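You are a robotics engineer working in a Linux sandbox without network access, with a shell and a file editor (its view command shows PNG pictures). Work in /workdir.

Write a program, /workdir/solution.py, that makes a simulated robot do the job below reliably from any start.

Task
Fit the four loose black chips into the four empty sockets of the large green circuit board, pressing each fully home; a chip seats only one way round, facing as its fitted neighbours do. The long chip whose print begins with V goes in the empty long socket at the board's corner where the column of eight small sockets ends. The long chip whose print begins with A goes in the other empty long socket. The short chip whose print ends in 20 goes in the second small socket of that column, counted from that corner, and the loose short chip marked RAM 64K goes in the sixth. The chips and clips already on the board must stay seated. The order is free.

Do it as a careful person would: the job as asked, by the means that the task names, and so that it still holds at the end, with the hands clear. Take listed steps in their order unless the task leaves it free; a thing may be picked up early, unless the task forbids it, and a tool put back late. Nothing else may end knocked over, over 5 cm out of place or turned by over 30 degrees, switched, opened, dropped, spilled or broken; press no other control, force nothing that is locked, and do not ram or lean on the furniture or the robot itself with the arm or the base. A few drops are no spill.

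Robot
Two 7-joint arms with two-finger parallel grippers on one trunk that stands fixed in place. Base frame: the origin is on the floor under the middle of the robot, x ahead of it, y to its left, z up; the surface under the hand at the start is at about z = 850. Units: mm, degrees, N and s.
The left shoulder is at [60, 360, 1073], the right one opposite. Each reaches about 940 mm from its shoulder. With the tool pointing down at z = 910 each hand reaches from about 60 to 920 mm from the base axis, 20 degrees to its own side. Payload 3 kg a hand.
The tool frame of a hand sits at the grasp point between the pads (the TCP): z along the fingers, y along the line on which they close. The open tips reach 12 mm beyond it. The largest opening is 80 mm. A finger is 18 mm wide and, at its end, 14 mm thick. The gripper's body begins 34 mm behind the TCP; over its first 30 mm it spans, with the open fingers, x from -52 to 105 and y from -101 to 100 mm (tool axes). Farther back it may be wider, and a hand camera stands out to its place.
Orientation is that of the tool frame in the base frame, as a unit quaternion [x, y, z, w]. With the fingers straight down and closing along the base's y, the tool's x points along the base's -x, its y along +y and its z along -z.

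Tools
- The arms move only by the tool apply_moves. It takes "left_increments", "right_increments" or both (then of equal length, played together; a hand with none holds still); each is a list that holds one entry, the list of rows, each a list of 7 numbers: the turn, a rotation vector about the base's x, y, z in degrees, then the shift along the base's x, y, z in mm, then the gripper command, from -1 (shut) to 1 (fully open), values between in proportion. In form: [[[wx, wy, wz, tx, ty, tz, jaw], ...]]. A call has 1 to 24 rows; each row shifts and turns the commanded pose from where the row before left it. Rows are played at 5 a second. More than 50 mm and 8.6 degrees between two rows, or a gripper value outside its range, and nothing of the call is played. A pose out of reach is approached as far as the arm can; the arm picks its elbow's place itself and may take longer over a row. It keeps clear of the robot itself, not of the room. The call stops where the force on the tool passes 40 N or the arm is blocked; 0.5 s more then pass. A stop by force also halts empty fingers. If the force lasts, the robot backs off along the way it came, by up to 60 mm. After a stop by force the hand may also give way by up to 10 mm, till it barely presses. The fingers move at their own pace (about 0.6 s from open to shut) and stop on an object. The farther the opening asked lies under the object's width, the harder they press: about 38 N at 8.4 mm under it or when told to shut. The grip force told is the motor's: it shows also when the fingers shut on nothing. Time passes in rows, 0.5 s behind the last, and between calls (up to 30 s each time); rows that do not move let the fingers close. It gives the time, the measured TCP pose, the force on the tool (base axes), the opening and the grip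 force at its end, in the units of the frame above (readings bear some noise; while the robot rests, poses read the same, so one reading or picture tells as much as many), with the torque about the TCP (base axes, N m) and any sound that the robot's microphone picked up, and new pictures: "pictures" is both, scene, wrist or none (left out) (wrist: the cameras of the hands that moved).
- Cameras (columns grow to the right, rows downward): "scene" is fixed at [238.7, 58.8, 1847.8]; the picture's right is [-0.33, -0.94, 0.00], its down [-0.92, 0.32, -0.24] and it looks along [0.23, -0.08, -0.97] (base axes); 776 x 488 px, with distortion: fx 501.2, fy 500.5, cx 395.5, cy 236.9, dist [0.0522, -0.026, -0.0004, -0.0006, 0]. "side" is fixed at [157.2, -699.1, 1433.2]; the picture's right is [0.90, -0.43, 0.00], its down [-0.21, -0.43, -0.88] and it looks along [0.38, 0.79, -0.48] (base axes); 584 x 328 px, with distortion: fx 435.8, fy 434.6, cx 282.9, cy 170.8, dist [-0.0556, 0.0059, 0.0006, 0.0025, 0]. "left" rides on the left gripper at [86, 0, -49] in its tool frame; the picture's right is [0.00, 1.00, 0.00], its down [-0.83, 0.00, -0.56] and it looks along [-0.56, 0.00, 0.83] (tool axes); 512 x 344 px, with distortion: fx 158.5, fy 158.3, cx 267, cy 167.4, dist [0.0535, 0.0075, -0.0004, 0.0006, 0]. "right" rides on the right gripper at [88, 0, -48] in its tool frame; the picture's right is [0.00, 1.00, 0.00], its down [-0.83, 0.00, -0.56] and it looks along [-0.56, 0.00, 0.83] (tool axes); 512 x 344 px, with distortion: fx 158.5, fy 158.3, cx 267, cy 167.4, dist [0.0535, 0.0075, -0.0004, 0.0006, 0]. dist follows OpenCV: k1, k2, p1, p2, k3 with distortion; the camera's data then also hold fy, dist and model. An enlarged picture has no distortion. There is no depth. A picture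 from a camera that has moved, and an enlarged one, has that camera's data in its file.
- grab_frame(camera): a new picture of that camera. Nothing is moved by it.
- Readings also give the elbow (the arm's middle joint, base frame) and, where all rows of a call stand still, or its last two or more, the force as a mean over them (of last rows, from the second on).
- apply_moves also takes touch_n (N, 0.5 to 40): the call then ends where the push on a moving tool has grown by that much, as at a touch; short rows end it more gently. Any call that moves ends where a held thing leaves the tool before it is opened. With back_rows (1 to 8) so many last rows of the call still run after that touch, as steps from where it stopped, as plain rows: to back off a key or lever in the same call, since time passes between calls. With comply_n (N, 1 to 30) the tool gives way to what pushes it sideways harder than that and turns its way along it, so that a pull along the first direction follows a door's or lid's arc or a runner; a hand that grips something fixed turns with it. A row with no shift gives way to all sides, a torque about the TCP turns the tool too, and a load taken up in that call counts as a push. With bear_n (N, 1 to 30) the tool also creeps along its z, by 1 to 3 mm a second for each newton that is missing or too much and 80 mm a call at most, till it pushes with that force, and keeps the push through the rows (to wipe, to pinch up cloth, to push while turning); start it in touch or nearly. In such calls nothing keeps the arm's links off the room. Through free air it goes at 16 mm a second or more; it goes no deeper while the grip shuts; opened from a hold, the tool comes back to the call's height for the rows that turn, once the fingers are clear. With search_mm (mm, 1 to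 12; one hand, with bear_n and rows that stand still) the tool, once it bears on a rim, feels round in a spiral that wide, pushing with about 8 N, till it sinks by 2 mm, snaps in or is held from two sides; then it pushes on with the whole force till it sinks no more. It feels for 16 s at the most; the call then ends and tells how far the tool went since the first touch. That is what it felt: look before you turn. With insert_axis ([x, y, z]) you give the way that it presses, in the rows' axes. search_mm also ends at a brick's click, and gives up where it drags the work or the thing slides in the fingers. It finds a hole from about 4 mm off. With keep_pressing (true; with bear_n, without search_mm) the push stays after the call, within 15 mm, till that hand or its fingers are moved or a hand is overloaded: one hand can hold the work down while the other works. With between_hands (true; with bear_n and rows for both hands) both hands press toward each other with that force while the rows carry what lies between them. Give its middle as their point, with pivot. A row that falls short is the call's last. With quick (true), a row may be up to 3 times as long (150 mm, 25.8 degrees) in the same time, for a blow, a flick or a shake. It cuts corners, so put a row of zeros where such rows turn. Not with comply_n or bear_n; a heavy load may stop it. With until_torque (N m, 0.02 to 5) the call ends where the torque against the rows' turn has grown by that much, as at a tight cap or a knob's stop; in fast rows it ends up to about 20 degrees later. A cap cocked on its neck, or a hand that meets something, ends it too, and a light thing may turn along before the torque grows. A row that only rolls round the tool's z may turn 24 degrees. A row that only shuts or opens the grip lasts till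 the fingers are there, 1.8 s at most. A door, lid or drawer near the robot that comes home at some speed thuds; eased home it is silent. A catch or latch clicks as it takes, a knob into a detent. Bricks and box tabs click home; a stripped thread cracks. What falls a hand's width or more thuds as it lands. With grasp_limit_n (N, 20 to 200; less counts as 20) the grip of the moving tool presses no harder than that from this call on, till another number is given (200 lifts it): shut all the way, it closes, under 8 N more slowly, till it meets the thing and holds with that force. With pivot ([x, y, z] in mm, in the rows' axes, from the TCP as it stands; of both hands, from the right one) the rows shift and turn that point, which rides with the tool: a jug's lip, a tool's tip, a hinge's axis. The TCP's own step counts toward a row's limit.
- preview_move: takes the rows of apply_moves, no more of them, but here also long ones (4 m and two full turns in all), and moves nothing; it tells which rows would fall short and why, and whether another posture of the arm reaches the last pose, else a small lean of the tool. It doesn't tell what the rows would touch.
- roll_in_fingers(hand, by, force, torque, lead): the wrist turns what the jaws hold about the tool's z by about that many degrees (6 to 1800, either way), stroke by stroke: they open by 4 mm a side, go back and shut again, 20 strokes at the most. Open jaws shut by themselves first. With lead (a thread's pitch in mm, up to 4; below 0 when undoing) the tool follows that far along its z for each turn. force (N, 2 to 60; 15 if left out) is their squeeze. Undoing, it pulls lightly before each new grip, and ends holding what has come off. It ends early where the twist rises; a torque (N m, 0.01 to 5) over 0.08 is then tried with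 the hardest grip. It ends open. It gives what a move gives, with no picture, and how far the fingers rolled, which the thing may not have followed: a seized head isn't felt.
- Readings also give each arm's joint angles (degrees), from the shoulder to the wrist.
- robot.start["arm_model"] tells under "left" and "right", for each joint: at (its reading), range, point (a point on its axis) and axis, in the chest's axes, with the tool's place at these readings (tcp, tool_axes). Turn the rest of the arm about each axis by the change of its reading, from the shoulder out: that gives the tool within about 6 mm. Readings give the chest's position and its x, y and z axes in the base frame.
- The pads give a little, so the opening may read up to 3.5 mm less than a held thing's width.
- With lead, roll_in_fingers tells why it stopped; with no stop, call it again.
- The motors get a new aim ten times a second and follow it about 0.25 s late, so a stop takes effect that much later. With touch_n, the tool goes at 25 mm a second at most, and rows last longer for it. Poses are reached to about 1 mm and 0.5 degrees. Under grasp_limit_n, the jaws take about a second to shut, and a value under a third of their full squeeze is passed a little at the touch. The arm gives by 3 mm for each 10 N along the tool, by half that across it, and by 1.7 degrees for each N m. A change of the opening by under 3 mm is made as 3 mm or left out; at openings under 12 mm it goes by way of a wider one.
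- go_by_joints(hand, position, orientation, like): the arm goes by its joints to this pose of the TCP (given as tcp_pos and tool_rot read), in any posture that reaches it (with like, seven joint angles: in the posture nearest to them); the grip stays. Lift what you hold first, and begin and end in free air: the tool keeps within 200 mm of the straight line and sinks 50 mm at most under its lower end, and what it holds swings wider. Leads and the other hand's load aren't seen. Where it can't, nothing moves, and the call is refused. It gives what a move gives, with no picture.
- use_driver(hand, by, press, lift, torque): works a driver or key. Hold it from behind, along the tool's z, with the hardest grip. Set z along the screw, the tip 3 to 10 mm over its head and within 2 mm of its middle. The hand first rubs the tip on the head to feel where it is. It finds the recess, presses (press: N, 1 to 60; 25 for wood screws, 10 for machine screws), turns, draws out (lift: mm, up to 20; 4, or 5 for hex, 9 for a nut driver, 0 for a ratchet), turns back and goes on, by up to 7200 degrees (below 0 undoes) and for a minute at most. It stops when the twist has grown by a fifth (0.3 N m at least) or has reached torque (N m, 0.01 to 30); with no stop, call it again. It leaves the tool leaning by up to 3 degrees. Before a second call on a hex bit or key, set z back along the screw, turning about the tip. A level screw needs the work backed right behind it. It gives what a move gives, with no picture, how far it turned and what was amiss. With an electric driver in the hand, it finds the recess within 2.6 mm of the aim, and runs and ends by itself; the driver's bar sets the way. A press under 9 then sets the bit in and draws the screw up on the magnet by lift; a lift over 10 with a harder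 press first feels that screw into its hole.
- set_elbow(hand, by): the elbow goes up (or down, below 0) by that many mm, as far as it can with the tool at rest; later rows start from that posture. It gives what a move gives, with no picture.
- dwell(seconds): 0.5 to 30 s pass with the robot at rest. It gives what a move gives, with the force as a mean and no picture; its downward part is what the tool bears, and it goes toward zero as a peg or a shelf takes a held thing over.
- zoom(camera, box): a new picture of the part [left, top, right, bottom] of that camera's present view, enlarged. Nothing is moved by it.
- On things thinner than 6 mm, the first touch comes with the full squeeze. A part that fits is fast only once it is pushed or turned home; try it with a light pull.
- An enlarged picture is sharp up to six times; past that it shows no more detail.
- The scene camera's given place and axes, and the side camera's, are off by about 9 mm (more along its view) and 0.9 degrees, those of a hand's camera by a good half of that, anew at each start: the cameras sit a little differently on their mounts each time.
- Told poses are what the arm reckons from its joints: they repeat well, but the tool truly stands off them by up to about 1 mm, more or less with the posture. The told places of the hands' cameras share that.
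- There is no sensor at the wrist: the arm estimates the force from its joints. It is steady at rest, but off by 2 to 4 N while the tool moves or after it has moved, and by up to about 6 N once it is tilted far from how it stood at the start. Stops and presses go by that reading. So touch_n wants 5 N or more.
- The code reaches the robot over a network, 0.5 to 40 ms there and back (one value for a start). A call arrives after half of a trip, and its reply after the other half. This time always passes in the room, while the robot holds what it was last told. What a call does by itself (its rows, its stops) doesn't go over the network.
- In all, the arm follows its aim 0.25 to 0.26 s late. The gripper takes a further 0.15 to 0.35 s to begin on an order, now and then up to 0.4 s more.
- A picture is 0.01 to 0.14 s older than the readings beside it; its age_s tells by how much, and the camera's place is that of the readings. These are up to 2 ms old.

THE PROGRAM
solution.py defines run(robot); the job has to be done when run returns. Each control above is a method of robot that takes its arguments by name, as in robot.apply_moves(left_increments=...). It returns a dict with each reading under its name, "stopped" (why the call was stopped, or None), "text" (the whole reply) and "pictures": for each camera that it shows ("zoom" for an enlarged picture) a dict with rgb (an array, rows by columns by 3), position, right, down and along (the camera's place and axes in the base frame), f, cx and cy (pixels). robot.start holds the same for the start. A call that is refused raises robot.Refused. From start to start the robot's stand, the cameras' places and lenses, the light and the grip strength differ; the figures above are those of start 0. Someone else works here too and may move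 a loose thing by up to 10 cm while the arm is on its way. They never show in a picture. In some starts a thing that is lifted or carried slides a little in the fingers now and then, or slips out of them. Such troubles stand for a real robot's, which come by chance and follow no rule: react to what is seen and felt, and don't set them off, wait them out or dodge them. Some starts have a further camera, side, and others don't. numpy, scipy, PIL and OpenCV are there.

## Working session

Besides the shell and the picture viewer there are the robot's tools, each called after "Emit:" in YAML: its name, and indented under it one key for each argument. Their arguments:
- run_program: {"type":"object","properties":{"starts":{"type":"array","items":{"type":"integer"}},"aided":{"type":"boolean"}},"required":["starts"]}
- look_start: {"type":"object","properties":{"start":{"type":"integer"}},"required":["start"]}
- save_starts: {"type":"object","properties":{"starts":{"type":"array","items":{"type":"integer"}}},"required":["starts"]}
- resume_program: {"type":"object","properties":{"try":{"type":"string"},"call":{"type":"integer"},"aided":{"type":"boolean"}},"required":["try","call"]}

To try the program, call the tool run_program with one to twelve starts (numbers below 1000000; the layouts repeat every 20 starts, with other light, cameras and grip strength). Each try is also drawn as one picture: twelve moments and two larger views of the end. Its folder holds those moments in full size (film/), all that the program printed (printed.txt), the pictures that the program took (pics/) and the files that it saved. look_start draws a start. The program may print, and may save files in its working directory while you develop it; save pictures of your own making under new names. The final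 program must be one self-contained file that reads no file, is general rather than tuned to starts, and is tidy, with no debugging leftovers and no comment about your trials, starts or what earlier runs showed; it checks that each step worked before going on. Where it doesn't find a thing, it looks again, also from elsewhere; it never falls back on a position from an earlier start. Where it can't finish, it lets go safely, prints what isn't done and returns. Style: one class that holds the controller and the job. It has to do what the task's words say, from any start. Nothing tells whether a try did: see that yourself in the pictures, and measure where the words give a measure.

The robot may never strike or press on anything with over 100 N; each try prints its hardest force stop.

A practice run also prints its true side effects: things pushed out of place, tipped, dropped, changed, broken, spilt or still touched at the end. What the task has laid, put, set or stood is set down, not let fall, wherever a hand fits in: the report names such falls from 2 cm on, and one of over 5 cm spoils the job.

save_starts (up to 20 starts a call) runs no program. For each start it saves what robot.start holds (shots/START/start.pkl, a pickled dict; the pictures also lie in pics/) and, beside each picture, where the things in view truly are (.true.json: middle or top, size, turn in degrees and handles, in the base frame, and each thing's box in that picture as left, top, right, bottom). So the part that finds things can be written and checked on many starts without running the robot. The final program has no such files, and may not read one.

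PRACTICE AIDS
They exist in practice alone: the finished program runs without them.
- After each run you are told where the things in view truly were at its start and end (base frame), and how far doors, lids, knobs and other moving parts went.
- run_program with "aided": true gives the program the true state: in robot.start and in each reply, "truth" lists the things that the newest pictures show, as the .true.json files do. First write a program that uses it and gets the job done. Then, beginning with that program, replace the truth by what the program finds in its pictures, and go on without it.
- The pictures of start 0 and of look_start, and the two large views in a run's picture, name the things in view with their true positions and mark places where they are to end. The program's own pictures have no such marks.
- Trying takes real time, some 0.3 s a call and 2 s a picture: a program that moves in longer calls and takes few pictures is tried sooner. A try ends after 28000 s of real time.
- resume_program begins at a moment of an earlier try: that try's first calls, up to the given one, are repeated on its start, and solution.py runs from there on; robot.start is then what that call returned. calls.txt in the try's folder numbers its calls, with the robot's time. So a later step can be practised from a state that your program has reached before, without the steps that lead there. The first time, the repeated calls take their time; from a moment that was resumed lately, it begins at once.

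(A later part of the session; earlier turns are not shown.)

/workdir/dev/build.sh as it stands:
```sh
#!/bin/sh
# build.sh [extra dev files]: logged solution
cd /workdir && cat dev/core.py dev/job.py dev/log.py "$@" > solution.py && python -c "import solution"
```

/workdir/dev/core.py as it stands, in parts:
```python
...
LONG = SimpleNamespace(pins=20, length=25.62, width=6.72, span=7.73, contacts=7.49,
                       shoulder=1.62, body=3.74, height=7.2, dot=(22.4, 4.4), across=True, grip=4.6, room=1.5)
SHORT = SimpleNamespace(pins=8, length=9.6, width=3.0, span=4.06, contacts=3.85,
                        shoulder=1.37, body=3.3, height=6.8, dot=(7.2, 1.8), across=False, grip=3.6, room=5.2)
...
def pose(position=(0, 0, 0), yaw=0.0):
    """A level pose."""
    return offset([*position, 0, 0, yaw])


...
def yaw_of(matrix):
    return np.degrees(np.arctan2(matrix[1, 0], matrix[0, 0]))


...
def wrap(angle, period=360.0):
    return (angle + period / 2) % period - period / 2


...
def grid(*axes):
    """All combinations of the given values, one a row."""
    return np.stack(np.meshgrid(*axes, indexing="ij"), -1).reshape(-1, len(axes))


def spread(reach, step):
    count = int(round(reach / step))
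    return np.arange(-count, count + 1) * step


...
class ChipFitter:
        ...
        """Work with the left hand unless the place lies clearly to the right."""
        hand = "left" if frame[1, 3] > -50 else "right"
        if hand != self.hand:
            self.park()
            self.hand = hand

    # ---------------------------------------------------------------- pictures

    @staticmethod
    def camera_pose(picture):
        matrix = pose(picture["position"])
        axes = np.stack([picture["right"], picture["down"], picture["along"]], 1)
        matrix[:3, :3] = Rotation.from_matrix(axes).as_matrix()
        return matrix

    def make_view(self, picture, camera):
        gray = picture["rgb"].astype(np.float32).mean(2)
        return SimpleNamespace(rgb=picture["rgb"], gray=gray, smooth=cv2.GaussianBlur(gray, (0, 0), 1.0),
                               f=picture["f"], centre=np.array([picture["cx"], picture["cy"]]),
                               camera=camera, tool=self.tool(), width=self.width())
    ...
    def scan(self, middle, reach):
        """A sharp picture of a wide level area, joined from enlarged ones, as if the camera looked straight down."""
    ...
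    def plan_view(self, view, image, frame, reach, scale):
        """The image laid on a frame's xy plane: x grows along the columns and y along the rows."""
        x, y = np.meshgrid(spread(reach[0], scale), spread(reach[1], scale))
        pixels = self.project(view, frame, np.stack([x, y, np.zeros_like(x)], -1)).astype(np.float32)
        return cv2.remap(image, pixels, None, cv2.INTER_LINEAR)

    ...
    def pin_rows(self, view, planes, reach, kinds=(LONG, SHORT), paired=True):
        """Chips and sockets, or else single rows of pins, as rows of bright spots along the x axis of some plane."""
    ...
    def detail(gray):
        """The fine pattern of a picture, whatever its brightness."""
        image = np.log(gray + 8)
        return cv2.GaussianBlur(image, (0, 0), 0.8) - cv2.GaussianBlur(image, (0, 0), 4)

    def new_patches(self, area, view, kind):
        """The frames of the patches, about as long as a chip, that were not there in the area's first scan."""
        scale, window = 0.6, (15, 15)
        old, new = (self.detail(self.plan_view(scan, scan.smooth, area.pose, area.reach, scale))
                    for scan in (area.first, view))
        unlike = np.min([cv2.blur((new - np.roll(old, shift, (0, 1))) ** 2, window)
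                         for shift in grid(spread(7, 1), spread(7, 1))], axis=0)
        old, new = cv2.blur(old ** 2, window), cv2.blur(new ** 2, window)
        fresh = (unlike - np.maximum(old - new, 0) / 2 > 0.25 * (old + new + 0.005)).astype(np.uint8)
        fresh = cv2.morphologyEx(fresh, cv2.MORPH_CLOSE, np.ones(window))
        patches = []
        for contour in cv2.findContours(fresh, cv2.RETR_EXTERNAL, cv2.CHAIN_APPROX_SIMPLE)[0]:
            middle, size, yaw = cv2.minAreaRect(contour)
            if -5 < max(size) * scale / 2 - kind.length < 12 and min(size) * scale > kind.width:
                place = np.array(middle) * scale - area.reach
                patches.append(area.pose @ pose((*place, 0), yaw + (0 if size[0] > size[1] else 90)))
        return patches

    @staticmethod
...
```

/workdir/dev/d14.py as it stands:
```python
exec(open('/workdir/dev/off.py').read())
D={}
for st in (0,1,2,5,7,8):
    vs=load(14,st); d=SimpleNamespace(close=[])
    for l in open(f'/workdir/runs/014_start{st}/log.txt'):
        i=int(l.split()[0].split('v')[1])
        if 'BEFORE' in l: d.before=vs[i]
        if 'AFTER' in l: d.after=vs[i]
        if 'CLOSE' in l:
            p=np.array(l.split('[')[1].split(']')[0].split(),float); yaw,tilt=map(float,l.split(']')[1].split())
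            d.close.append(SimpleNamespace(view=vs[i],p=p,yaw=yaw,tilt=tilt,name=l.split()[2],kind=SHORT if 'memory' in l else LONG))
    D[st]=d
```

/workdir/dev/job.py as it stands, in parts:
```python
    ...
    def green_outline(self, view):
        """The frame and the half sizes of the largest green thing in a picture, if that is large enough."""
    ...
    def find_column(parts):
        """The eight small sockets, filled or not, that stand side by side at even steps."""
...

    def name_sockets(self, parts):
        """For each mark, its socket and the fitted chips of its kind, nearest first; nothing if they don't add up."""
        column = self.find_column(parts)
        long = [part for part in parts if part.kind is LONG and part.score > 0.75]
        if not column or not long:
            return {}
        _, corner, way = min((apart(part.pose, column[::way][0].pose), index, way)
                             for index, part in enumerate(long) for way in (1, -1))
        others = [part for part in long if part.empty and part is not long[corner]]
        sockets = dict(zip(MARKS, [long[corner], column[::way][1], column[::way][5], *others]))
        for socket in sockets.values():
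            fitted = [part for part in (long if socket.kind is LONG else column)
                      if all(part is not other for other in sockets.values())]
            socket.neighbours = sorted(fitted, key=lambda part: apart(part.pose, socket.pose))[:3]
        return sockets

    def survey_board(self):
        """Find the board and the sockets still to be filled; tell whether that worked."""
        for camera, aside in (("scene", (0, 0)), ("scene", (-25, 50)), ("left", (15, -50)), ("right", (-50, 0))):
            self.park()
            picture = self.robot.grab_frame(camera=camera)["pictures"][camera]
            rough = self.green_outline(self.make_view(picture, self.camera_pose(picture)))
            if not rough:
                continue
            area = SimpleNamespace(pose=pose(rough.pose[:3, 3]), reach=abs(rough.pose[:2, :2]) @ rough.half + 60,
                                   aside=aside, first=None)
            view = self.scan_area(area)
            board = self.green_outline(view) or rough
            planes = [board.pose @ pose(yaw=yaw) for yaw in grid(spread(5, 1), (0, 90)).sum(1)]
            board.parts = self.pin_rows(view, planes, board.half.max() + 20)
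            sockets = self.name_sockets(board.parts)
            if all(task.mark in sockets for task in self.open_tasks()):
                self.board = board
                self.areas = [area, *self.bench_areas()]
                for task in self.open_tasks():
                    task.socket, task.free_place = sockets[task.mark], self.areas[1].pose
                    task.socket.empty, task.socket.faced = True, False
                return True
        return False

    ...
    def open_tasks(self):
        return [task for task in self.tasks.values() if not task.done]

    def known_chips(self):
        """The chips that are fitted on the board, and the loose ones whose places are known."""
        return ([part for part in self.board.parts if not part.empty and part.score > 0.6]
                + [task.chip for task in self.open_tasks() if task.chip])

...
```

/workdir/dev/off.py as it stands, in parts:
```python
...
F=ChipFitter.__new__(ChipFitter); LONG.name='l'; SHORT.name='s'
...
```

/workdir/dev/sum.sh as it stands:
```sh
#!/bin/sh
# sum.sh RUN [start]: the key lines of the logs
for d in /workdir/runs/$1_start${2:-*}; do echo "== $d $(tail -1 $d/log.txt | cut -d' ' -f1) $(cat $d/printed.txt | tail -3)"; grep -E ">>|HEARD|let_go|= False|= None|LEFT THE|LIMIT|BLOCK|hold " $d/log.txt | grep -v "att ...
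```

View /workdir/view/a.png

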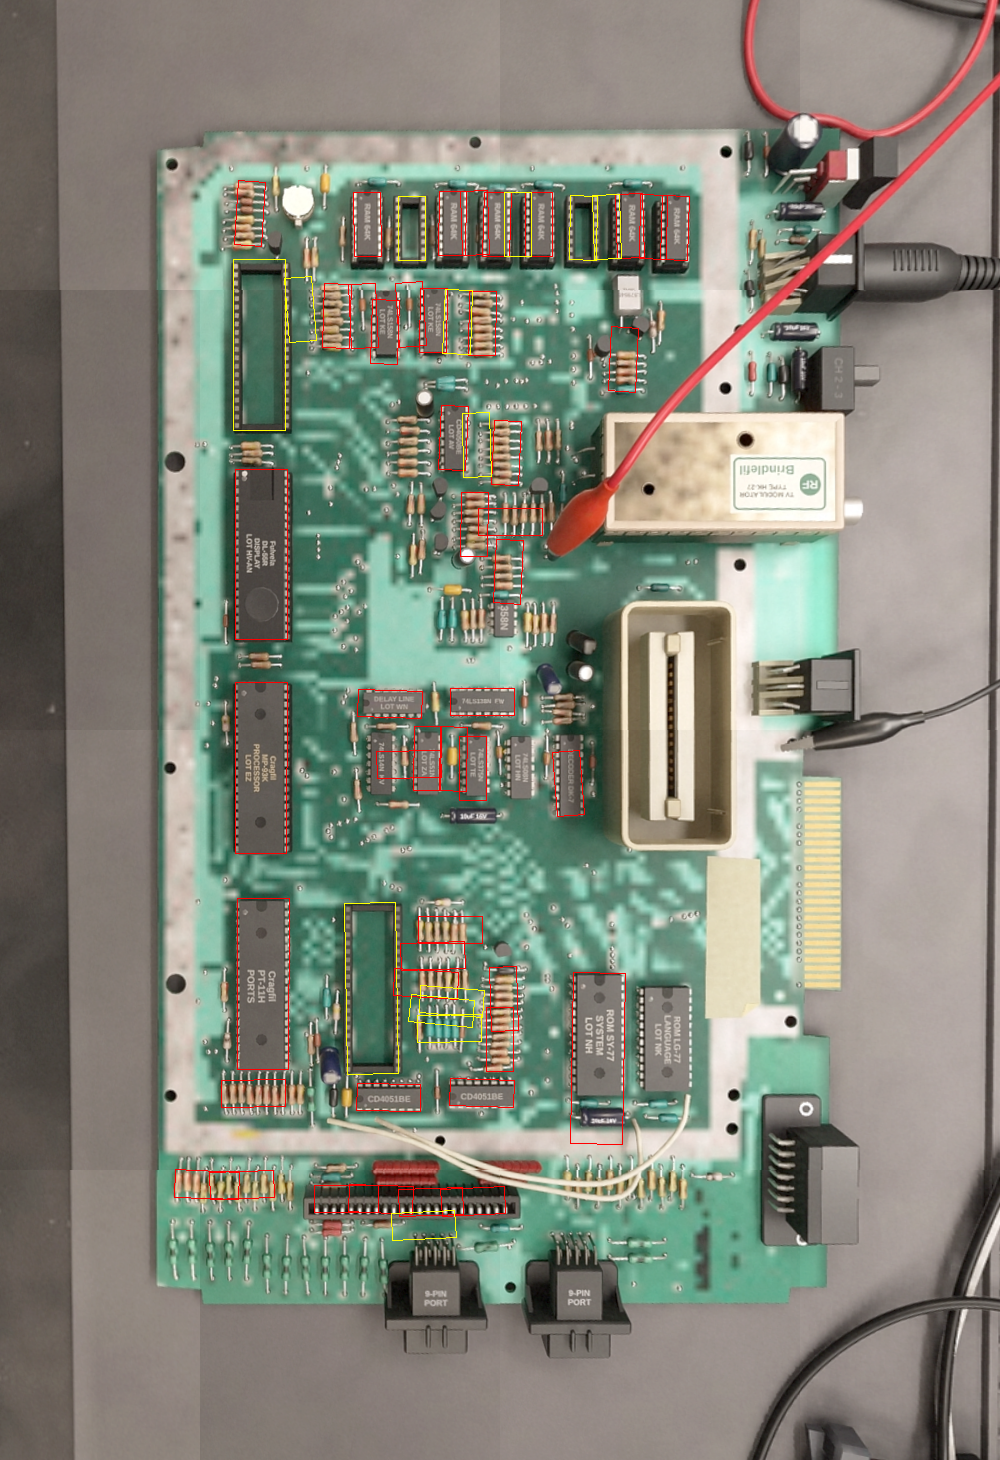

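```bash
cd /workdir; cat > /tmp/a.py <<'E'
exec(open('/workdir/dev/d14.py').read())
def patches(self, area, view, kind, mode):
    scale, window = 0.6, (15, 15)
    old, new = (self.detail(self.plan_view(scan, scan.smooth, area.pose, area.reach, scale)) for scan in (area.first, view))
    bl=(lambda a:cv2.blur(a,window)) if mode==0 else (lambda a:cv2.GaussianBlur(a,(0,0),4))
    unlike = np.min([bl((new - np.roll(old, shift, (0, 1))) ** 2) for shift in grid(spread(7, 1), spread(7, 1))], axis=0)
    old, new = bl(old ** 2), bl(new ** 2)
    fresh = (unlike - np.maximum(old - new, 0) / 2 > 0.25 * (old + new + 0.005)).astype(np.uint8)
    fresh = cv2.morphologyEx(fresh, cv2.MORPH_CLOSE, np.ones(window) if mode==0 else cv2.getStructuringElement(cv2.MORPH_ELLIPSE,(17,17)))
    out = []
    for contour in cv2.findContours(fresh, cv2.RETR_EXTERNAL, cv2.CHAIN_APPROX_SIMPLE)[0]:
        middle, size, yaw = cv2.minAreaRect(contour)
        if -5 < max(size) * scale / 2 - kind.length < 12 and min(size) * scale > kind.width:
            place = np.array(middle) * scale - area.reach
            m=cv2.moments(contour); y2=np.degrees(np.arctan2(2*m['mu11'],m['mu20']-m['mu02']))/2
            out.append((area.pose @ pose((*place, 0), yaw + (0 if size[0] > size[1] else 90)),y2,np.array(size)*scale))
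    return out,fresh
ims=[]
for st,d in D.items():
    b=F.green_outline(d.before); area=SimpleNamespace(pose=pose(b.pose[:3,3]),reach=abs(b.pose[:2,:2])@b.half+40,first=d.before)
    P={(k.name,m):patches(F,area,d.after,k,m) for k in (LONG,SHORT) for m in (0,1)}
    print(st,{k:len(v[0]) for k,v in P.items()})
    for c in d.close:
        s=''
        for m in (0,1):
            L=P[c.kind.name,m][0]
            T,y2,size=min(L,key=lambda e:norm(e[0][:2,3]-c.p[:2]))
            s+=f' | d{(T[:2,3]-c.p[:2]).round()} rect {wrap(yaw_of(T)-c.yaw,180):.0f} mom {wrap(y2-c.yaw,180):.0f} {size.round()}'
        print('  ',c.kind.name,c.yaw,c.tilt,s)
    I=F.plan_view(d.after,d.after.rgb,area.pose,area.reach,.6).copy()
    cv2.drawContours(I,cv2.findContours(P['l',1][1],cv2.RETR_EXTERNAL,cv2.CHAIN_APPROX_SIMPLE)[0],-1,(255,0,0),1)
    ims.append(I[::-1][40:-150,20:350])
h=min(i.shape[0] for i in ims)
cv2.imwrite('view/a.png',np.vstack([np.hstack([i[:h] for i in ims[:3]]),np.hstack([i[:h] for i in ims[3:]])])[...,::-1])
E
time python /tmp/a.py
```

```text
0 {('l', 0): 2, ('l', 1): 2, ('s', 0): 2, ('s', 1): 3}
   l -90.0 180.0  | d[-2.  4.] rect 0 mom 2 [60. 25.] | d[1. 4.] rect 5 mom 0 [22. 59.]
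   l -89.0 8.0  | d[-0.  2.] rect 1 mom 2 [23. 60.] | d[-1.  2.] rect 0 mom 1 [24. 59.]
   s -97.0 0.0  | d[-0.  2.] rect 7 mom 4 [25. 16.] | d[0. 2.] rect 7 mom 3 [24. 14.]
1 {('l', 0): 2, ('l', 1): 2, ('s', 0): 2, ('s', 1): 2}
   l -67.0 0.0  | d[ 1. -2.] rect 3 mom -0 [26. 59.] | d[ 2. -3.] rect -0 mom -0 [25. 58.]
   s -90.0 0.0  | d[ 0. -2.] rect 5 mom 11 [ 9. 22.] | d[ 0. -1.] rect 0 mom 5 [23. 10.]
2 {('l', 0): 2, ('l', 1): 2, ('s', 0): 2, ('s', 1): 2}
5 {('l', 0): 2, ('l', 1): 2, ('s', 0): 2, ('s', 1): 2}
   l -91.0 13.0  | d[1. 1.] rect 1 mom 1 [56. 24.] | d[1. 1.] rect -3 mom -1 [55. 24.]
7 {('l', 0): 2, ('l', 1): 2, ('s', 0): 3, ('s', 1): 2}
   l -101.0 18.0  | d[-2.  1.] rect -4 mom -2 [55. 27.] | d[-3.  0.] rect -5 mom -2 [56. 28.]
8 {('l', 0): 2, ('l', 1): 2, ('s', 0): 2, ('s', 1): 2}
   l -89.0 0.0  | d[-1.  3.] rect 3 mom -1 [20. 59.] | d[-1.  3.] rect 1 mom -1 [20. 61.]
real	0m19.006s
user	0m15.226s
sys	0m4.069s
```

View /workdir/view/a.png

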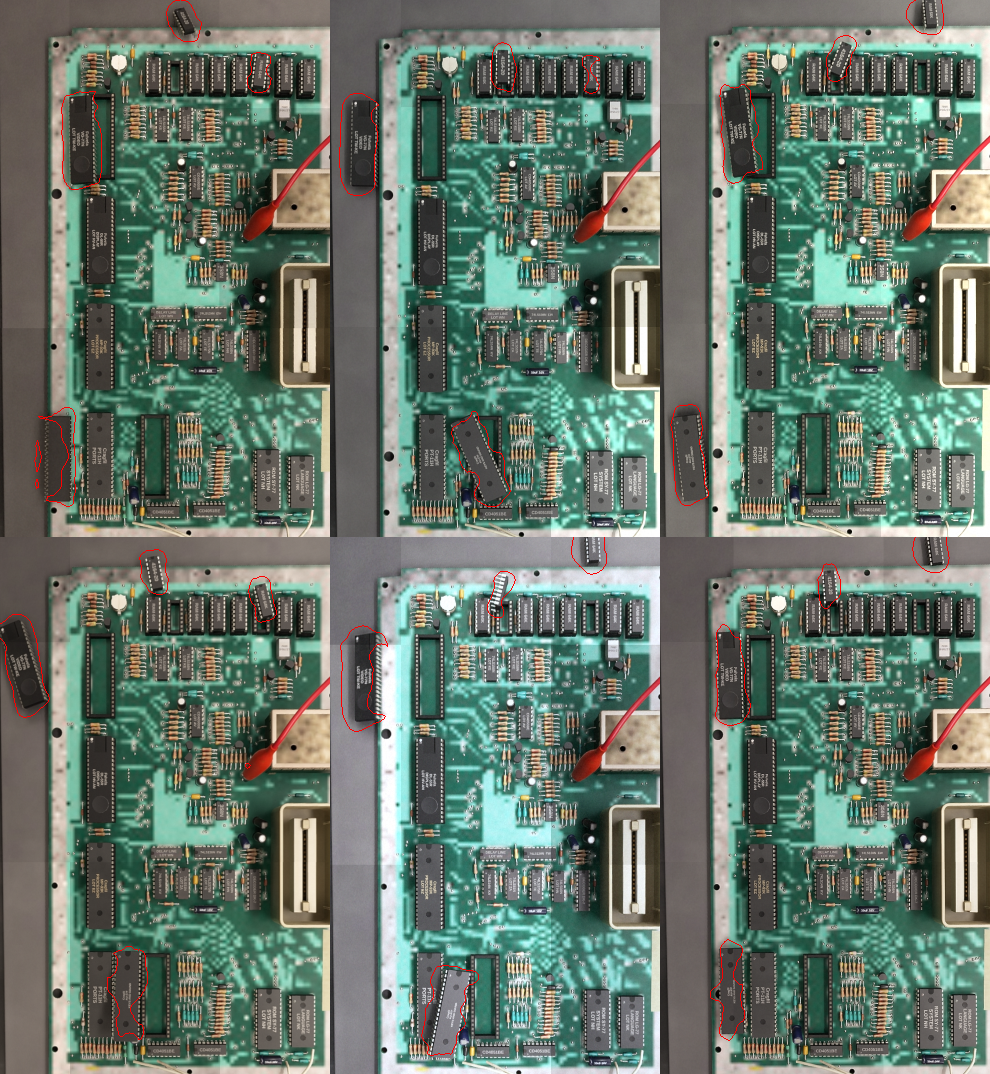

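```bash
cd /workdir; python - <<'E'
p='dev/core.py'; s=open(p).read()
a=s.index('        scale, window = 0.6, (15, 15)'); b=s.index('        return patches\n')
s=s[:a]+'''        def energy(image):
            return cv2.GaussianBlur(image ** 2, (0, 0), 4)

        scale, patches = 0.6, []
        old, new = (self.detail(self.plan_view(scan, scan.smooth, area.pose, area.reach, scale))
                    for scan in (area.first, view))
        unlike = energy(new - old)
        for shift in grid(spread(7, 1), spread(7, 1)):
            unlike = np.minimum(unlike, energy(new - np.roll(old, shift, (0, 1))))
        old, new = energy(old), energy(new)
        fresh = (unlike - np.maximum(old - new, 0) / 2 > 0.25 * (old + new + 0.005)).astype(np.uint8)
        fresh = cv2.morphologyEx(fresh, cv2.MORPH_CLOSE, cv2.getStructuringElement(cv2.MORPH_ELLIPSE, (19, 19)))
        for contour in cv2.findContours(fresh, cv2.RETR_EXTERNAL, cv2.CHAIN_APPROX_SIMPLE)[0]:
            middle, size, _ = cv2.minAreaRect(contour)
            if -5 < max(size) * scale / 2 - kind.length < 12 and min(size) * scale > kind.width:
                moments = cv2.moments(contour)
                yaw = np.degrees(np.arctan2(2 * moments["mu11"], moments["mu20"] - moments["mu02"])) / 2
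                patches.append(area.pose @ pose((*np.array(middle) * scale - area.reach, 0), yaw))
'''+s[b:]
open(p,'w').write(s)
p='dev/job.py'; s=open(p).read()
a=s.index('    def name_sockets'); b=s.index('        _, corner, way')
s=s[:a]+'''    @staticmethod
    def name_sockets(column, long):
        """For each mark its socket, with the nearest fitted chips of its kind."""
'''+s[b:]
s=s.replace('''            board.parts = self.pin_rows(view, planes, board.half.max() + 20)
            sockets = self.name_sockets(board.parts)
            if all(task.mark in sockets for task in self.open_tasks()):
                self.board = board
''','''            parts = self.pin_rows(view, planes, board.half.max() + 20)
            column, long = self.find_column(parts), [part for part in parts if part.kind is LONG and part.score > 0.75]
            sockets = self.name_sockets(column, long) if column and long else {}
            if all(task.mark in sockets for task in self.open_tasks()):
                self.board, board.parts = board, column + long
''')
s=s.replace('''        return ([part for part in self.board.parts if not part.empty and part.score > 0.6]
''','''        return ([part for part in self.board.parts if not part.empty]
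''')
open(p,'w').write(s)
E
sh dev/build.sh
```

```text
(no output)
```

Emit:
run_program:
  starts: [3,5,9]

```text
start 3: the program ran to its end; ended at 237 s after 185 calls; force stops 0; side effects: none; picture: runs/015_start3/film.png
truly, at the start (base frame, mm): circuit board middle [693.0, -66.0, 865.0], turned -90.0 degrees; tester socket lever middle [585.0, 339.0, 901.0], turned to 0.0 degrees (shut 0.0, open 85.0); test key middle [592.0, 280.0, 878.0], slid to -0.0 (shut 0.0, open 2.0); spare memory chip middle [470.0, 150.0, 853.0], turned -90.0 degrees; memory chip tester middle [618.0, 310.0, 872.0], turned -90.0 degrees; U11 memory chip middle [400.0, 110.0, 853.0], turned -90.0 degrees; block battery middle [670.0, 319.0, 888.0], turned -90.0 degrees; processor chip middle [622.0, -76.0, 861.0], turned -90.0 degrees; video chip middle [450.0, 50.0, 854.0], turned -90.0 degrees; windowed chip middle [553.0, 428.0, 859.0], turned -92.0 degrees; red crocodile clip middle [712.0, -8.0, 886.0], turned -90.0 degrees; colour trimmer middle [633.0, 94.0, 860.0], turned to 40.0 degrees (shut 0.0, open 240.0); windowed chip middle [591.0, 428.0, 859.0], turned -87.0 degrees; block battery middle [652.0, 386.0, 858.0], turned -6.0 degrees; U16 memory chip middle [654.0, 86.0, 861.0], turned -90.0 degrees; display chip middle [622.0, -13.0, 861.0], turned -90.0 degrees
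truly, at the end (base frame, mm): circuit board middle [694.0, -66.0, 865.0], turned -90.0 degrees; tester socket lever middle [585.0, 339.0, 901.0], turned to 0.0 degrees (shut 0.0, open 85.0); red test probe middle [534.0, -416.0, 856.0], turned -90.0 degrees; windowed chip middle [553.0, 428.0, 859.0], turned -92.0 degrees; red banana plug middle [566.0, -395.0, 855.0], turned 63.0 degrees; chip tray middle [572.0, 450.0, 854.0], turned -90.0 degrees; windowed chip middle [591.0, 428.0, 859.0], turned -87.0 degrees; black test probe middle [606.0, -416.0, 856.0], turned -90.0 degrees; test key middle [592.0, 280.0, 878.0], slid to -0.0 (shut 0.0, open 2.0); memory chip tester middle [618.0, 310.0, 872.0], turned -90.0 degrees; black banana plug middle [638.0, -395.0, 855.0], turned 82.0 degrees; block battery middle [652.0, 386.0, 858.0], turned -6.0 degrees; block battery middle [670.0, 319.0, 888.0], turned -90.0 degrees; flux brush middle [542.0, 650.0, 860.0], turned -86.0 degrees; battery cell middle [495.0, -650.0, 857.0], turned -82.0 degrees; brass wool tip cleaner middle [695.0, -422.0, 864.0], turned -90.0 degrees
truly, parts that move: tester socket lever turns from 0 (shut) to 85 (open) degrees: 0 at the start, 0 to 0 on the way, 0 at the end; test key slides from 0 (shut) to 2 (open) mm: -0 at the start, -0 to -0 on the way, -0 at the end; colour trimmer turns from 0 (shut) to 240 (open) degrees: 40 at the start, 40 to 40 on the way, 40 at the end; eraser timer dial turns from 0 (shut) to 270 (open) degrees: 0 at the start, 0 to 0 on the way, 0 at the end; eraser start key slides from 0 (shut) to 2 (open) mm: -0 at the start, -0 to -0 on the way, -0 at the end; channel switch slides from 0 (shut) to 4 (open) mm: 0 at the start, 0 to 0 on the way, 0 at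 the end; board power switch turns from 0 (shut) to 22 (open) degrees: -0 at the start, -0 to -0 on the way, -0 at the end

start 5: the program ran to its end; ended at 202 s after 158 calls; force stops 0; side effects: none; picture: runs/015_start5/film.png
truly, at the start (base frame, mm): circuit board middle [693.0, -116.0, 865.0], turned -90.0 degrees; red banana plug middle [566.0, -445.0, 855.0], turned 63.0 degrees; processor chip middle [622.0, -126.0, 861.0], turned -90.0 degrees; red test probe middle [534.0, -466.0, 856.0], turned -90.0 degrees; block battery middle [670.0, 269.0, 888.0], turned -90.0 degrees; test key middle [592.0, 230.0, 878.0], slid to -0.0 (shut 0.0, open 2.0); sound chip middle [450.0, -100.0, 854.0], turned -90.0 degrees; black banana plug middle [638.0, -445.0, 855.0], turned 82.0 degrees; black test probe middle [606.0, -466.0, 856.0], turned -90.0 degrees; memory chip tester middle [618.0, 260.0, 872.0], turned -90.0 degrees; eraser timer dial middle [724.0, 338.0, 884.0], turned to 0.0 degrees (shut 0.0, open 270.0); eraser start key middle [732.0, 384.0, 909.0], slid to -0.0 (shut 0.0, open 2.0); display chip middle [622.0, -63.0, 861.0], turned -90.0 degrees; block battery middle [652.0, 336.0, 858.0], turned -6.0 degrees; brass wool tip cleaner middle [695.0, -472.0, 864.0], turned -90.0 degrees; windowed chip middle [591.0, 378.0, 859.0], turned -87.0 degrees
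truly, at the end (base frame, mm): circuit board middle [694.0, -117.0, 865.0], turned -90.0 degrees; red test probe middle [534.0, -466.0, 856.0], turned -90.0 degrees; windowed chip middle [553.0, 378.0, 859.0], turned -92.0 degrees; red banana plug middle [566.0, -445.0, 855.0], turned 63.0 degrees; tester socket lever middle [585.0, 289.0, 901.0], turned to 0.0 degrees (shut 0.0, open 85.0); chip tray middle [572.0, 400.0, 854.0], turned -90.0 degrees; windowed chip middle [591.0, 378.0, 859.0], turned -87.0 degrees; black test probe middle [606.0, -466.0, 856.0], turned -90.0 degrees; flux brush middle [542.0, 600.0, 860.0], turned -86.0 degrees; black banana plug middle [638.0, -445.0, 855.0], turned 82.0 degrees; test key middle [592.0, 230.0, 878.0], slid to -0.0 (shut 0.0, open 2.0); block battery middle [652.0, 336.0, 858.0], turned -6.0 degrees; memory chip tester middle [618.0, 260.0, 872.0], turned -90.0 degrees; cartridge middle [659.0, 523.0, 860.0], turned -85.0 degrees; block battery middle [670.0, 269.0, 888.0], turned -90.0 degrees; eraser start key middle [732.0, 384.0, 909.0], slid to -0.0 (shut 0.0, open 2.0)
truly, parts that move: test key slides from 0 (shut) to 2 (open) mm: -0 at the start, -0 to -0 on the way, -0 at the end; eraser timer dial turns from 0 (shut) to 270 (open) degrees: 0 at the start, 0 to 0 on the way, 0 at the end; eraser start key slides from 0 (shut) to 2 (open) mm: -0 at the start, -0 to -0 on the way, -0 at the end; tester socket lever turns from 0 (shut) to 85 (open) degrees: 0 at the start, 0 to 0 on the way, 0 at the end; channel switch slides from 0 (shut) to 4 (open) mm: 0 at the start, 0 to 0 on the way, 0 at the end; colour trimmer turns from 0 (shut) to 240 (open) degrees: 40 at the start, 40 to 40 on the way, 40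 at the end; board power switch turns from 0 (shut) to 22 (open) degrees: -0 at the start, -0 to -0 on the way, -0 at the end

start 9: the program ran to its end; ended at 253 s after 186 calls; force stops 0; side effects: none; picture: runs/015_start9/film.png
truly, at the start (base frame, mm): circuit board middle [693.0, -66.0, 865.0], turned -90.0 degrees; tester socket lever middle [585.0, 339.0, 901.0], turned to 0.0 degrees (shut 0.0, open 85.0); test key middle [592.0, 280.0, 878.0], slid to -0.0 (shut 0.0, open 2.0); spare memory chip middle [470.0, 150.0, 853.0], turned -90.0 degrees; memory chip tester middle [618.0, 310.0, 872.0], turned -90.0 degrees; U11 memory chip middle [400.0, 110.0, 853.0], turned -90.0 degrees; windowed chip middle [553.0, 428.0, 859.0], turned -92.0 degrees; block battery middle [670.0, 319.0, 888.0], turned -90.0 degrees; windowed chip middle [591.0, 428.0, 859.0], turned -87.0 degrees; video chip middle [450.0, 50.0, 854.0], turned -90.0 degrees; chip tray middle [572.0, 450.0, 854.0], turned -90.0 degrees; block battery middle [652.0, 386.0, 858.0], turned -6.0 degrees; processor chip middle [622.0, -76.0, 861.0], turned -90.0 degrees; colour trimmer middle [633.0, 94.0, 860.0], turned to 40.0 degrees (shut 0.0, open 240.0); U16 memory chip middle [654.0, 86.0, 861.0], turned -90.0 degrees; display chip middle [622.0, -13.0, 861.0], turned -90.0 degrees
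truly, at the end (base frame, mm): circuit board middle [696.0, -68.0, 865.0], turned -90.0 degrees; tester socket lever middle [585.0, 339.0, 901.0], turned to 0.0 degrees (shut 0.0, open 85.0); red test probe middle [534.0, -416.0, 856.0], turned -90.0 degrees; windowed chip middle [553.0, 428.0, 859.0], turned -92.0 degrees; red banana plug middle [566.0, -395.0, 855.0], turned 63.0 degrees; chip tray middle [572.0, 450.0, 854.0], turned -90.0 degrees; windowed chip middle [591.0, 428.0, 859.0], turned -87.0 degrees; black test probe middle [606.0, -416.0, 856.0], turned -90.0 degrees; test key middle [592.0, 280.0, 878.0], slid to -0.0 (shut 0.0, open 2.0); memory chip tester middle [618.0, 310.0, 872.0], turned -90.0 degrees; black banana plug middle [638.0, -395.0, 855.0], turned 82.0 degrees; block battery middle [652.0, 386.0, 858.0], turned -6.0 degrees; block battery middle [670.0, 319.0, 888.0], turned -90.0 degrees; flux brush middle [542.0, 650.0, 860.0], turned -86.0 degrees; battery cell middle [495.0, -650.0, 857.0], turned -82.0 degrees; brass wool tip cleaner middle [695.0, -422.0, 864.0], turned -90.0 degrees
truly, parts that move: tester socket lever turns from 0 (shut) to 85 (open) degrees: 0 at the start, 0 to 0 on the way, 0 at the end; test key slides from 0 (shut) to 2 (open) mm: -0 at the start, -0 to -0 on the way, -0 at the end; colour trimmer turns from 0 (shut) to 240 (open) degrees: 40 at the start, 40 to 40 on the way, 40 at the end; eraser timer dial turns from 0 (shut) to 270 (open) degrees: 0 at the start, 0 to 0 on the way, 0 at the end; eraser start key slides from 0 (shut) to 2 (open) mm: -0 at the start, -0 to -0 on the way, -0 at the end; channel switch slides from 0 (shut) to 4 (open) mm: 0 at the start, 0 to 0 on the way, 0 at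 the end; board power switch turns from 0 (shut) to 22 (open) degrees: -0 at the start, -0 to -0 on the way, -0 at the end
Not done: the chip marked "V" is not seated in its socket.
```

```bash
cd /workdir; sh dev/sum.sh 015
```

```text
== /workdir/runs/015_start3 237|424|v54 
35|v10 search_area V,[428.2 0.0 856.0 0.0 0.0 0.0] = None
35|v10 >> attempt V
35|v10 in_socket V = False
52|v16 hold True [1.1 -0.0 -9.1 -1.0 0.4 179.8] q0.75
54|v16 play l 10 [526.9 52.0 887.2 -0.7 0.4 -90.2] w 0.0 THE HELD THING LEFT THE TOOL; 
54|v16 set_on_socket V = False
77|v20 search_area V,[428.2 0.0 856.0 0.0 0.0 0.0] = None
77|v20 >> attempt V
77|v20 in_socket V = False
89|v24 hold True [1.4 -0.0 -8.7 -0.6 0.1 180.0] q0.76
92|v25 hold True [1.4 -0.0 -8.7 -0.7 0.2 179.9] q0.78
96|v26 let_go [-0.0 -0.2 4.3 0.2 -0.3 -0.1]
105|v27 play l 13 6 [622.4 60.0 877.7 -0.1 7.1 -89.8] w 0.0 T HEARD snap
110|v27 >> attempt 20
110|v27 in_socket 20 = False
127|v33 hold True [-0.3 0.0 -8.9 -0.5 -0.3 90.0] q0.96
131|v34 hold True [-0.2 0.0 -9.0 -0.2 -0.4 90.2] q0.93
135|v35 let_go [0.1 -0.4 8.5 -0.2 -0.2 0.1]
144|v36 play l 12 6 [660.0 86.7 877.4 -0.0 7.0 -0.3] w 0.0 T HEARD snap
149|v36 >> attempt 64K
149|v36 in_socket 64K = False
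165|v42 hold True [0.6 0.0 -9.0 -0.3 -0.1 89.8] q1.00
170|v43 hold True [0.6 0.1 -9.1 0.3 -0.2 90.0] q0.81
174|v44 let_go [0.1 -0.0 8.4 -0.0 0.0 0.1]
184|v45 play l 13 6 [712.4 87.4 877.4 0.2 7.0 -0.2] w 0.0 T HEARD snap
189|v45 >> attempt A
189|v45 in_socket A = False
211|v51 hold True [1.2 -0.0 -9.1 0.2 -0.0 0.3] q0.82
214|v52 hold True [1.2 -0.0 -9.1 0.2 -0.0 0.2] q0.77
219|v53 let_go [-0.4 -0.3 4.6 0.2 -0.0 -0.4]
232|v54 play r 21 28 [656.1 -151.2 878.5 -0.3 6.6 89.7] w 0.0 T HEARD snap
== /workdir/runs/015_start5 202|379|v46 
35|v10 search_area V,[431.2 0.0 856.0 0.0 0.0 0.0] = None
35|v10 >> attempt V
35|v10 in_socket V = False
52|v16 hold True [0.6 0.0 -7.9 -0.2 0.3 179.4] q0.83
55|v17 hold True [0.5 0.0 -7.8 -0.2 0.2 179.5] q0.80
60|v18 let_go [0.1 -0.0 6.0 0.2 -0.2 -0.1]
72|v19 play l 21 28 [621.9 8.0 878.2 0.2 7.1 -89.9] w 0.0 T HEARD snap
73|v19 >> attempt 20
73|v19 in_socket 20 = False
91|v25 hold True [-0.7 0.0 -7.9 -0.7 -0.2 89.5] q0.99
94|v26 hold True [-0.6 0.0 -7.9 -0.4 -0.2 89.3] q0.93
99|v27 let_go [0.0 0.1 9.6 0.0 -0.0 0.4]
108|v28 play l 13 6 [660.1 35.8 877.8 0.0 7.0 0.1] w 0.0 T HEARD snap
113|v28 >> attempt 64K
113|v28 in_socket 64K = False
129|v34 hold True [0.2 0.0 -8.3 -0.5 0.1 90.2] q1.00
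134|v35 hold True [0.2 0.0 -8.3 -0.4 0.1 90.3] q0.97
138|v36 let_go [0.2 0.5 9.1 0.2 0.1 0.1]
147|v37 play l 13 6 [712.7 36.0 877.7 -0.0 6.8 -0.3] w 0.0 T HEARD snap
153|v37 >> attempt A
153|v37 in_socket A = False
176|v43 hold True [1.2 -0.0 -8.4 -0.4 -0.5 0.1] q0.76
179|v44 hold True [1.2 -0.0 -8.4 -0.4 -0.5 0.0] q0.82
184|v45 let_go [-0.6 0.2 5.4 -0.1 0.2 0.5]
193|v46 play r 13 6 [655.7 -200.6 878.3 -0.1 6.9 89.9] w 0.0 T HEARD snap
== /workdir/runs/015_start9 253|470|v50 Not done: the chip marked "V" is not seated in its socket.
35|v10 search_area V,[431.6 0.0 856.0 0.0 0.0 0.0] = None
35|v10 >> attempt V
35|v10 in_socket V = False
52|v16 hold True [0.3 -0.0 -8.6 0.0 0.3 179.7] q0.79
55|v17 hold True [0.4 -0.0 -8.6 0.0 0.2 179.8] q0.76
60|v18 let_go [0.1 0.0 5.5 -0.2 0.1 0.1]
91|v19 press V = False
95|v21 >> attempt V
122|v21 press V = False
126|v23 >> attempt 20
126|v23 in_socket 20 = False
144|v29 hold True [0.7 -0.0 -6.7 -0.4 -0.3 89.9] q0.97
147|v30 hold True [0.7 -0.0 -6.7 -0.3 -0.2 89.9] q0.88
152|v31 let_go [-0.9 0.5 10.4 0.1 0.4 0.0]
160|v32 play l 12 6 [661.6 84.9 877.0 -0.1 6.8 -0.4] w 0.0 T HEARD snap
165|v32 >> attempt 64K
165|v32 in_socket 64K = False
182|v38 hold True [-0.2 0.0 -8.4 -0.6 -0.1 90.0] q1.00
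186|v39 hold True [-0.1 0.0 -8.5 -0.2 -0.1 90.1] q0.89
191|v40 let_go [-0.1 -0.3 9.2 -0.5 0.3 0.0]
200|v41 play l 12 6 [715.2 84.9 877.0 0.2 7.2 -0.6] w 0.0 T HEARD snap
205|v41 >> attempt A
205|v41 in_socket A = False
227|v47 hold True [-0.2 -0.0 -7.6 0.1 -1.0 -0.0] q0.82
230|v48 hold True [-0.3 0.0 -7.6 0.2 -0.9 -0.0] q0.82
235|v49 let_go [0.1 0.3 5.9 -0.0 0.1 0.2]
248|v50 play r 21 28 [657.4 -150.7 877.9 -0.5 6.5 89.6] w 0.0 T HEARD snap
```

```bash
cd /workdir; awk '/>> attempt V/{f=1} /attempt 20/{f=0} f' runs/015_start9/log.txt | sed -E 's/ +/ /g; s/F CHANGED BY AS MUCH AS WAS AS/T/' | cut -c1-150 | head -100
```

```text
35|72|v10 >> attempt V
35|72|v10 in_socket V = False
38|75|v10 play l 10 [623.4 20.4 909.5 0.3 -0.2 -91.5] F [-0.4, -1.4, 0.0] w 19.8 
38|76|v11 fit L[623.7 50.3 862.0 0.0 0.0 88.9] = [623.4 46.3 857.4 0.7 -0.2 89.6],0.35
38|76|v11 fit L[623.7 50.3 862.0 0.0 0.0 88.9] = [621.4 45.5 859.8 0.2 0.3 89.6],0.91
38|76|v11 locate L[623.7 50.3 862.0 0.0 0.0 88.9],6 = view
40|78|v11 play l 8 [617.5 -85.6 932.3 -0.1 0.1 -89.8] F [-0.6, -2.4, 1.1] w 19.8 
40|80|v12 fit L[621.3 -17.4 862.0 0.0 0.0 89.9] = [621.9 -15.5 864.1 -0.7 -1.1 89.7],0.87
40|80|v12 locate L[621.3 -17.4 862.0 0.0 0.0 89.9],6 = view
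40|80|v12 notch_sign = 0.63034296
42|82|v12 play l 6 [618.6 -149.4 932.5 -0.1 0.1 -89.8] F [-0.5, -1.6, 0.7] w 19.8 
42|83|v13 fit L[621.2 -80.9 862.0 0.0 0.0 89.9] = [621.9 -76.8 863.9 0.9 0.5 89.6],0.93
42|83|v13 fit L[621.2 -80.9 862.0 0.0 0.0 89.9] = [621.9 -76.8 863.9 0.9 0.6 89.6],0.93
42|83|v13 locate L[621.2 -80.9 862.0 0.0 0.0 89.9],6 = view
42|83|v13 notch_sign = 0.85743904
42|83|v13 face_socket L[621.4 45.5 859.8 0.0 0.0 89.6] = True
42|83|v13 measure_socket L[623.7 50.3 862.0 0.0 0.0 88.9] = True
45|86|v13 play l 10 [445.9 -18.7 927.0 -0.2 0.2 -90.5] F [-1.2, -0.8, -1.2] w 19.8 
45|87|v14 fit L[450.0 49.7 856.7 -0.7 0.5 89.6] = [449.9 49.7 856.6 -0.5 0.2 89.6],1.00
45|87|v14 fit L[450.0 49.7 856.7 -0.7 0.5 89.6] = [449.9 49.7 856.6 -0.5 0.2 89.6],1.00
45|87|v14 locate L[450.0 49.7 856.7 -0.7 0.5 89.6],6 = view
45|87|v14 notch_sign = 1.3261213
45|87|v14 likeness 8x,V,False = 0.90
45|87|v14 likeness 8x,A,False = 0.41
45|87|v14 identify L[450.0 49.7 856.7 -0.7 0.5 89.6] = True
45|87|v14 plan_grip L[449.9 49.7 856.6 -0.5 0.2 89.6] tilt 1 ('[449.9 49.7 864.2 0.0 0.0 -90.4]', True, 0.0)
47|90|v14 play l 8 [449.6 50.4 877.6 0.3 -0.3 -90.5] F [0.7, -0.1, 0.9] w 28.8 
49|92|v14 play l 6 6 [450.3 49.2 865.2 -0.2 -0.1 -90.5] F [0.0, -1.5, 0.2] w 28.8 
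49|93|v15 fit L[449.9 49.7 856.6 -0.5 0.2 89.6] = [449.8 49.5 856.7 0.3 0.4 89.6],0.98
49|93|v15 locate L[449.9 49.7 856.6 -0.5 0.2 89.6] = view
50|95|v15 play l 2 [450.3 49.3 865.2 -0.2 -0.1 -90.5] F [0.1, -1.5, 0.2] w 14.2 
52|98|v15 play l 5 [449.8 49.4 886.2 -0.2 -0.1 -90.5] F [-0.2, -0.7, -2.4] w 14.2 
52|98|v15 pick L[449.9 49.7 856.6 -0.5 0.2 89.6] = True
52|99|v16 hold True [0.3 -0.0 -8.6 0.0 0.3 179.7] q0.79
55|103|v16 play l 10 [564.5 46.0 886.9 0.2 0.2 -90.2] F [-1.2, 0.1, -1.2] w 14.2 
55|105|v17 hold True [0.4 -0.0 -8.6 0.0 0.2 179.8] q0.76
55|106|v18 fit L[621.4 45.5 859.8 0.0 0.0 89.6] = [621.4 50.4 859.7 0.2 0.2 89.6],1.00
55|106|v18 locate L[621.4 45.5 859.8 0.0 0.0 89.6] = view
57|109|v18 play l 6 [621.9 45.8 887.2 0.2 0.2 -90.2] F [-0.8, -1.3, -0.2] w 14.2 
58|111|v18 play l 5 [621.2 45.8 877.1 -0.2 0.4 -90.2] F [-0.2, -0.8, 1.4] w 14.2 
60|113|v18 play l 4 6 [621.4 45.9 873.9 0.2 0.2 -90.1] F [-0.6, -0.9, 0.3] w 14.2 
60|113|v18 let_go [0.1 0.0 5.5 -0.2 0.1 0.1]
61|115|v18 play l 2 [621.4 46.0 874.1 0.2 0.2 -90.1] F [-0.4, -0.9, 0.6] w 19.2 
62|117|v18 play l 3 [621.2 46.3 894.0 0.2 0.2 -90.1] F [-0.9, -1.4, -1.5] w 19.2 
62|117|v18 set_on_socket V = True
64|119|v18 play l 7 [617.8 -23.7 934.1 0.2 0.2 -90.1] F [-0.1, -1.4, 0.9] w 19.2 
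64|120|v19 fit L[621.4 45.5 863.8 0.0 0.0 89.6] = [621.5 46.3 864.3 -0.8 -0.7 89.6],0.94
64|120|v19 fit L[621.4 45.5 863.8 0.0 0.0 89.6] = [621.5 46.3 864.3 -0.8 -0.7 89.6],0.94
64|120|v19 locate L[621.4 45.5 863.8 0.0 0.0 89.6],6 = view
64|120|v19 notch_sign = 1.23244
64|120|v19 in_socket V = True
66|121|v19 play l 5 [621.7 54.0 885.1 -0.4 6.8 -90.8] F [-0.4, -1.1, 1.1] w 0.0 
69|125|v19 play l 12 6 [621.4 53.8 877.2 -0.4 7.1 -90.5] F [-0.5, 0.2, 1.1] w 0.0 T 
72|135|v19 play l 21 28 [621.5 53.6 877.1 0.4 7.1 -90.4] F [-1.0, 1.2, 2.9] w 0.0 T 
74|137|v19 play l 3 [621.2 53.4 896.3 -0.0 7.3 -90.5] F [-0.1, -0.4, -0.7] w 0.0 
75|138|v19 play l 3 [622.2 63.9 885.9 0.1 6.7 -90.1] F [0.0, -0.3, -0.1] w 0.0 
78|142|v19 play l 13 6 [622.7 63.8 877.1 0.1 6.9 -90.2] F [-1.0, 0.0, 0.9] w 0.0 T 
81|152|v19 play l 21 28 [622.4 63.8 877.0 0.2 6.6 -90.1] F [-1.0, -0.4, 2.0] w 0.0 T 
82|155|v19 play l 3 [622.0 64.2 896.4 -0.0 7.3 -90.3] F [-0.1, -0.5, -0.9] w 0.0 
83|156|v19 play l 3 [621.5 43.5 885.2 -0.2 6.8 -90.3] F [-0.7, -0.7, 0.3] w 0.0 
86|160|v19 play l 12 6 [621.9 43.2 877.0 0.1 7.3 -90.4] F [-0.9, -0.7, 0.4] w 0.0 T 
90|170|v19 play l 21 28 [621.6 43.0 876.9 0.4 6.9 -90.3] F [-0.9, 0.4, 2.6] w 0.0 T 
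91|172|v19 play l 3 [621.7 43.4 897.2 0.1 7.1 -90.4] F [-0.4, -0.4, -0.1] w 0.0 
91|172|v19 press V = False
94|175|v19 play l 9 [618.1 -84.2 933.2 0.0 -0.2 -90.2] F [-0.5, -0.9, -0.7] w 0.0 
94|177|v20 fit L[621.9 -15.5 864.1 -0.7 -1.1 89.7] = [622.8 -13.9 864.1 -0.7 0.5 89.6],0.90
94|177|v20 fit L[621.9 -15.5 864.1 -0.7 -1.1 89.7] = [622.8 -13.9 864.1 -0.7 0.6 89.6],0.90
94|177|v20 locate L[621.9 -15.5 864.1 -0.7 -1.1 89.7],6 = view
94|177|v20 notch_sign = 1.3538094
95|179|v20 play l 6 [617.7 -21.4 935.3 0.2 -0.1 -90.6] F [-2.5, -1.6, -0.3] w 0.0 
95|180|v21 fit L[621.5 46.3 864.3 -0.8 -0.7 89.6] = [622.9 45.8 864.3 -0.5 -0.6 89.6],0.92
95|180|v21 fit L[621.5 46.3 864.3 -0.8 -0.7 89.6] = [622.9 45.8 864.3 -0.5 -0.6 89.6],0.92
95|180|v21 locate L[621.5 46.3 864.3 -0.8 -0.7 89.6],6 = view
95|180|v21 notch_sign = 1.2448516
95|180|v21 attempt V = None
95|180|v21 >> attempt V
95|180|v21 in_socket V = True
97|182|v21 play l 5 [623.0 52.8 885.6 -0.1 7.2 -90.3] F [0.0, -0.4, 1.3] w 0.0 
100|187|v21 play l 13 6 [622.5 52.7 877.1 -0.1 7.2 -90.3] F [-0.1, -0.8, 1.6] w 0.0 T 
104|198|v21 play l 21 28 [622.9 52.4 877.0 0.3 6.7 -90.4] F [-0.2, -0.1, 2.4] w 0.0 T 
105|200|v21 play l 3 [622.3 52.3 896.4 -0.2 7.0 -90.4] F [-0.3, -0.8, -1.4] w 0.0 
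106|202|v21 play l 3 [623.0 63.4 885.5 0.1 6.9 -90.4] F [0.3, -0.3, 0.7] w 0.0 
109|206|v21 play l 12 6 [623.1 63.4 877.0 0.1 6.9 -90.4] F [-0.5, 0.0, 1.6] w 0.0 T 
112|214|v21 play l 21 28 [623.4 63.4 876.9 0.3 6.6 -90.5] F [-1.4, -0.5, 2.8] w 0.0 T 
113|217|v21 play l 3 [623.2 63.7 896.3 0.1 7.1 -90.5] F [-1.3, -0.3, -0.8] w 0.0 
114|218|v21 play l 3 [623.0 43.1 885.2 -0.0 6.6 -90.3] F [-1.3, -1.1, 0.3] w 0.0 
117|222|v21 play l 12 6 [622.9 42.2 877.1 0.2 7.2 -90.3] F [-0.4, -0.6, 1.6] w 0.0 T 
121|233|v21 play l 21 28 [623.2 42.0 877.0 0.2 6.9 -90.3] F [-0.7, -1.1, 2.3] w 0.0 T 
122|236|v21 play l 3 [623.0 42.4 896.9 0.1 7.0 -90.4] F [-1.4, 0.2, -1.3] w 0.0 
122|236|v21 press V = False
124|239|v21 play l 9 [618.9 -81.8 933.9 -0.0 0.3 -90.1] F [-1.7, -0.6, -0.2] w 0.0 
124|240|v22 fit L[622.8 -13.9 864.1 -0.7 0.5 89.6] = [623.7 -14.3 864.1 -0.6 0.7 89.5],0.90
124|240|v22 fit L[622.8 -13.9 864.1 -0.7 0.5 89.6] = [623.7 -14.2 864.3 -0.5 0.6 89.5],0.88
124|240|v22 locate L[622.8 -13.9 864.1 -0.7 0.5 89.6],6 = view
124|240|v22 notch_sign = 1.3408093
126|242|v22 play l 6 [618.8 -22.4 934.8 -0.1 -0.2 -90.6] F [-1.4, 0.4, 0.3] w 0.0 
126|243|v23 fit L[622.9 45.8 864.3 -0.5 -0.6 89.6] = [623.7 44.9 863.9 -0.2 0.1 89.5],0.92
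126|243|v23 fit L[622.9 45.8 864.3 -0.5 -0.6 89.6] = [623.7 44.9 863.9 -0.2 0.1 89.5],0.92
126|243|v23 locate L[622.9 45.8 864.3 -0.5 -0.6 89.6],6 = view
126|243|v23 notch_sign = 1.2571177
```

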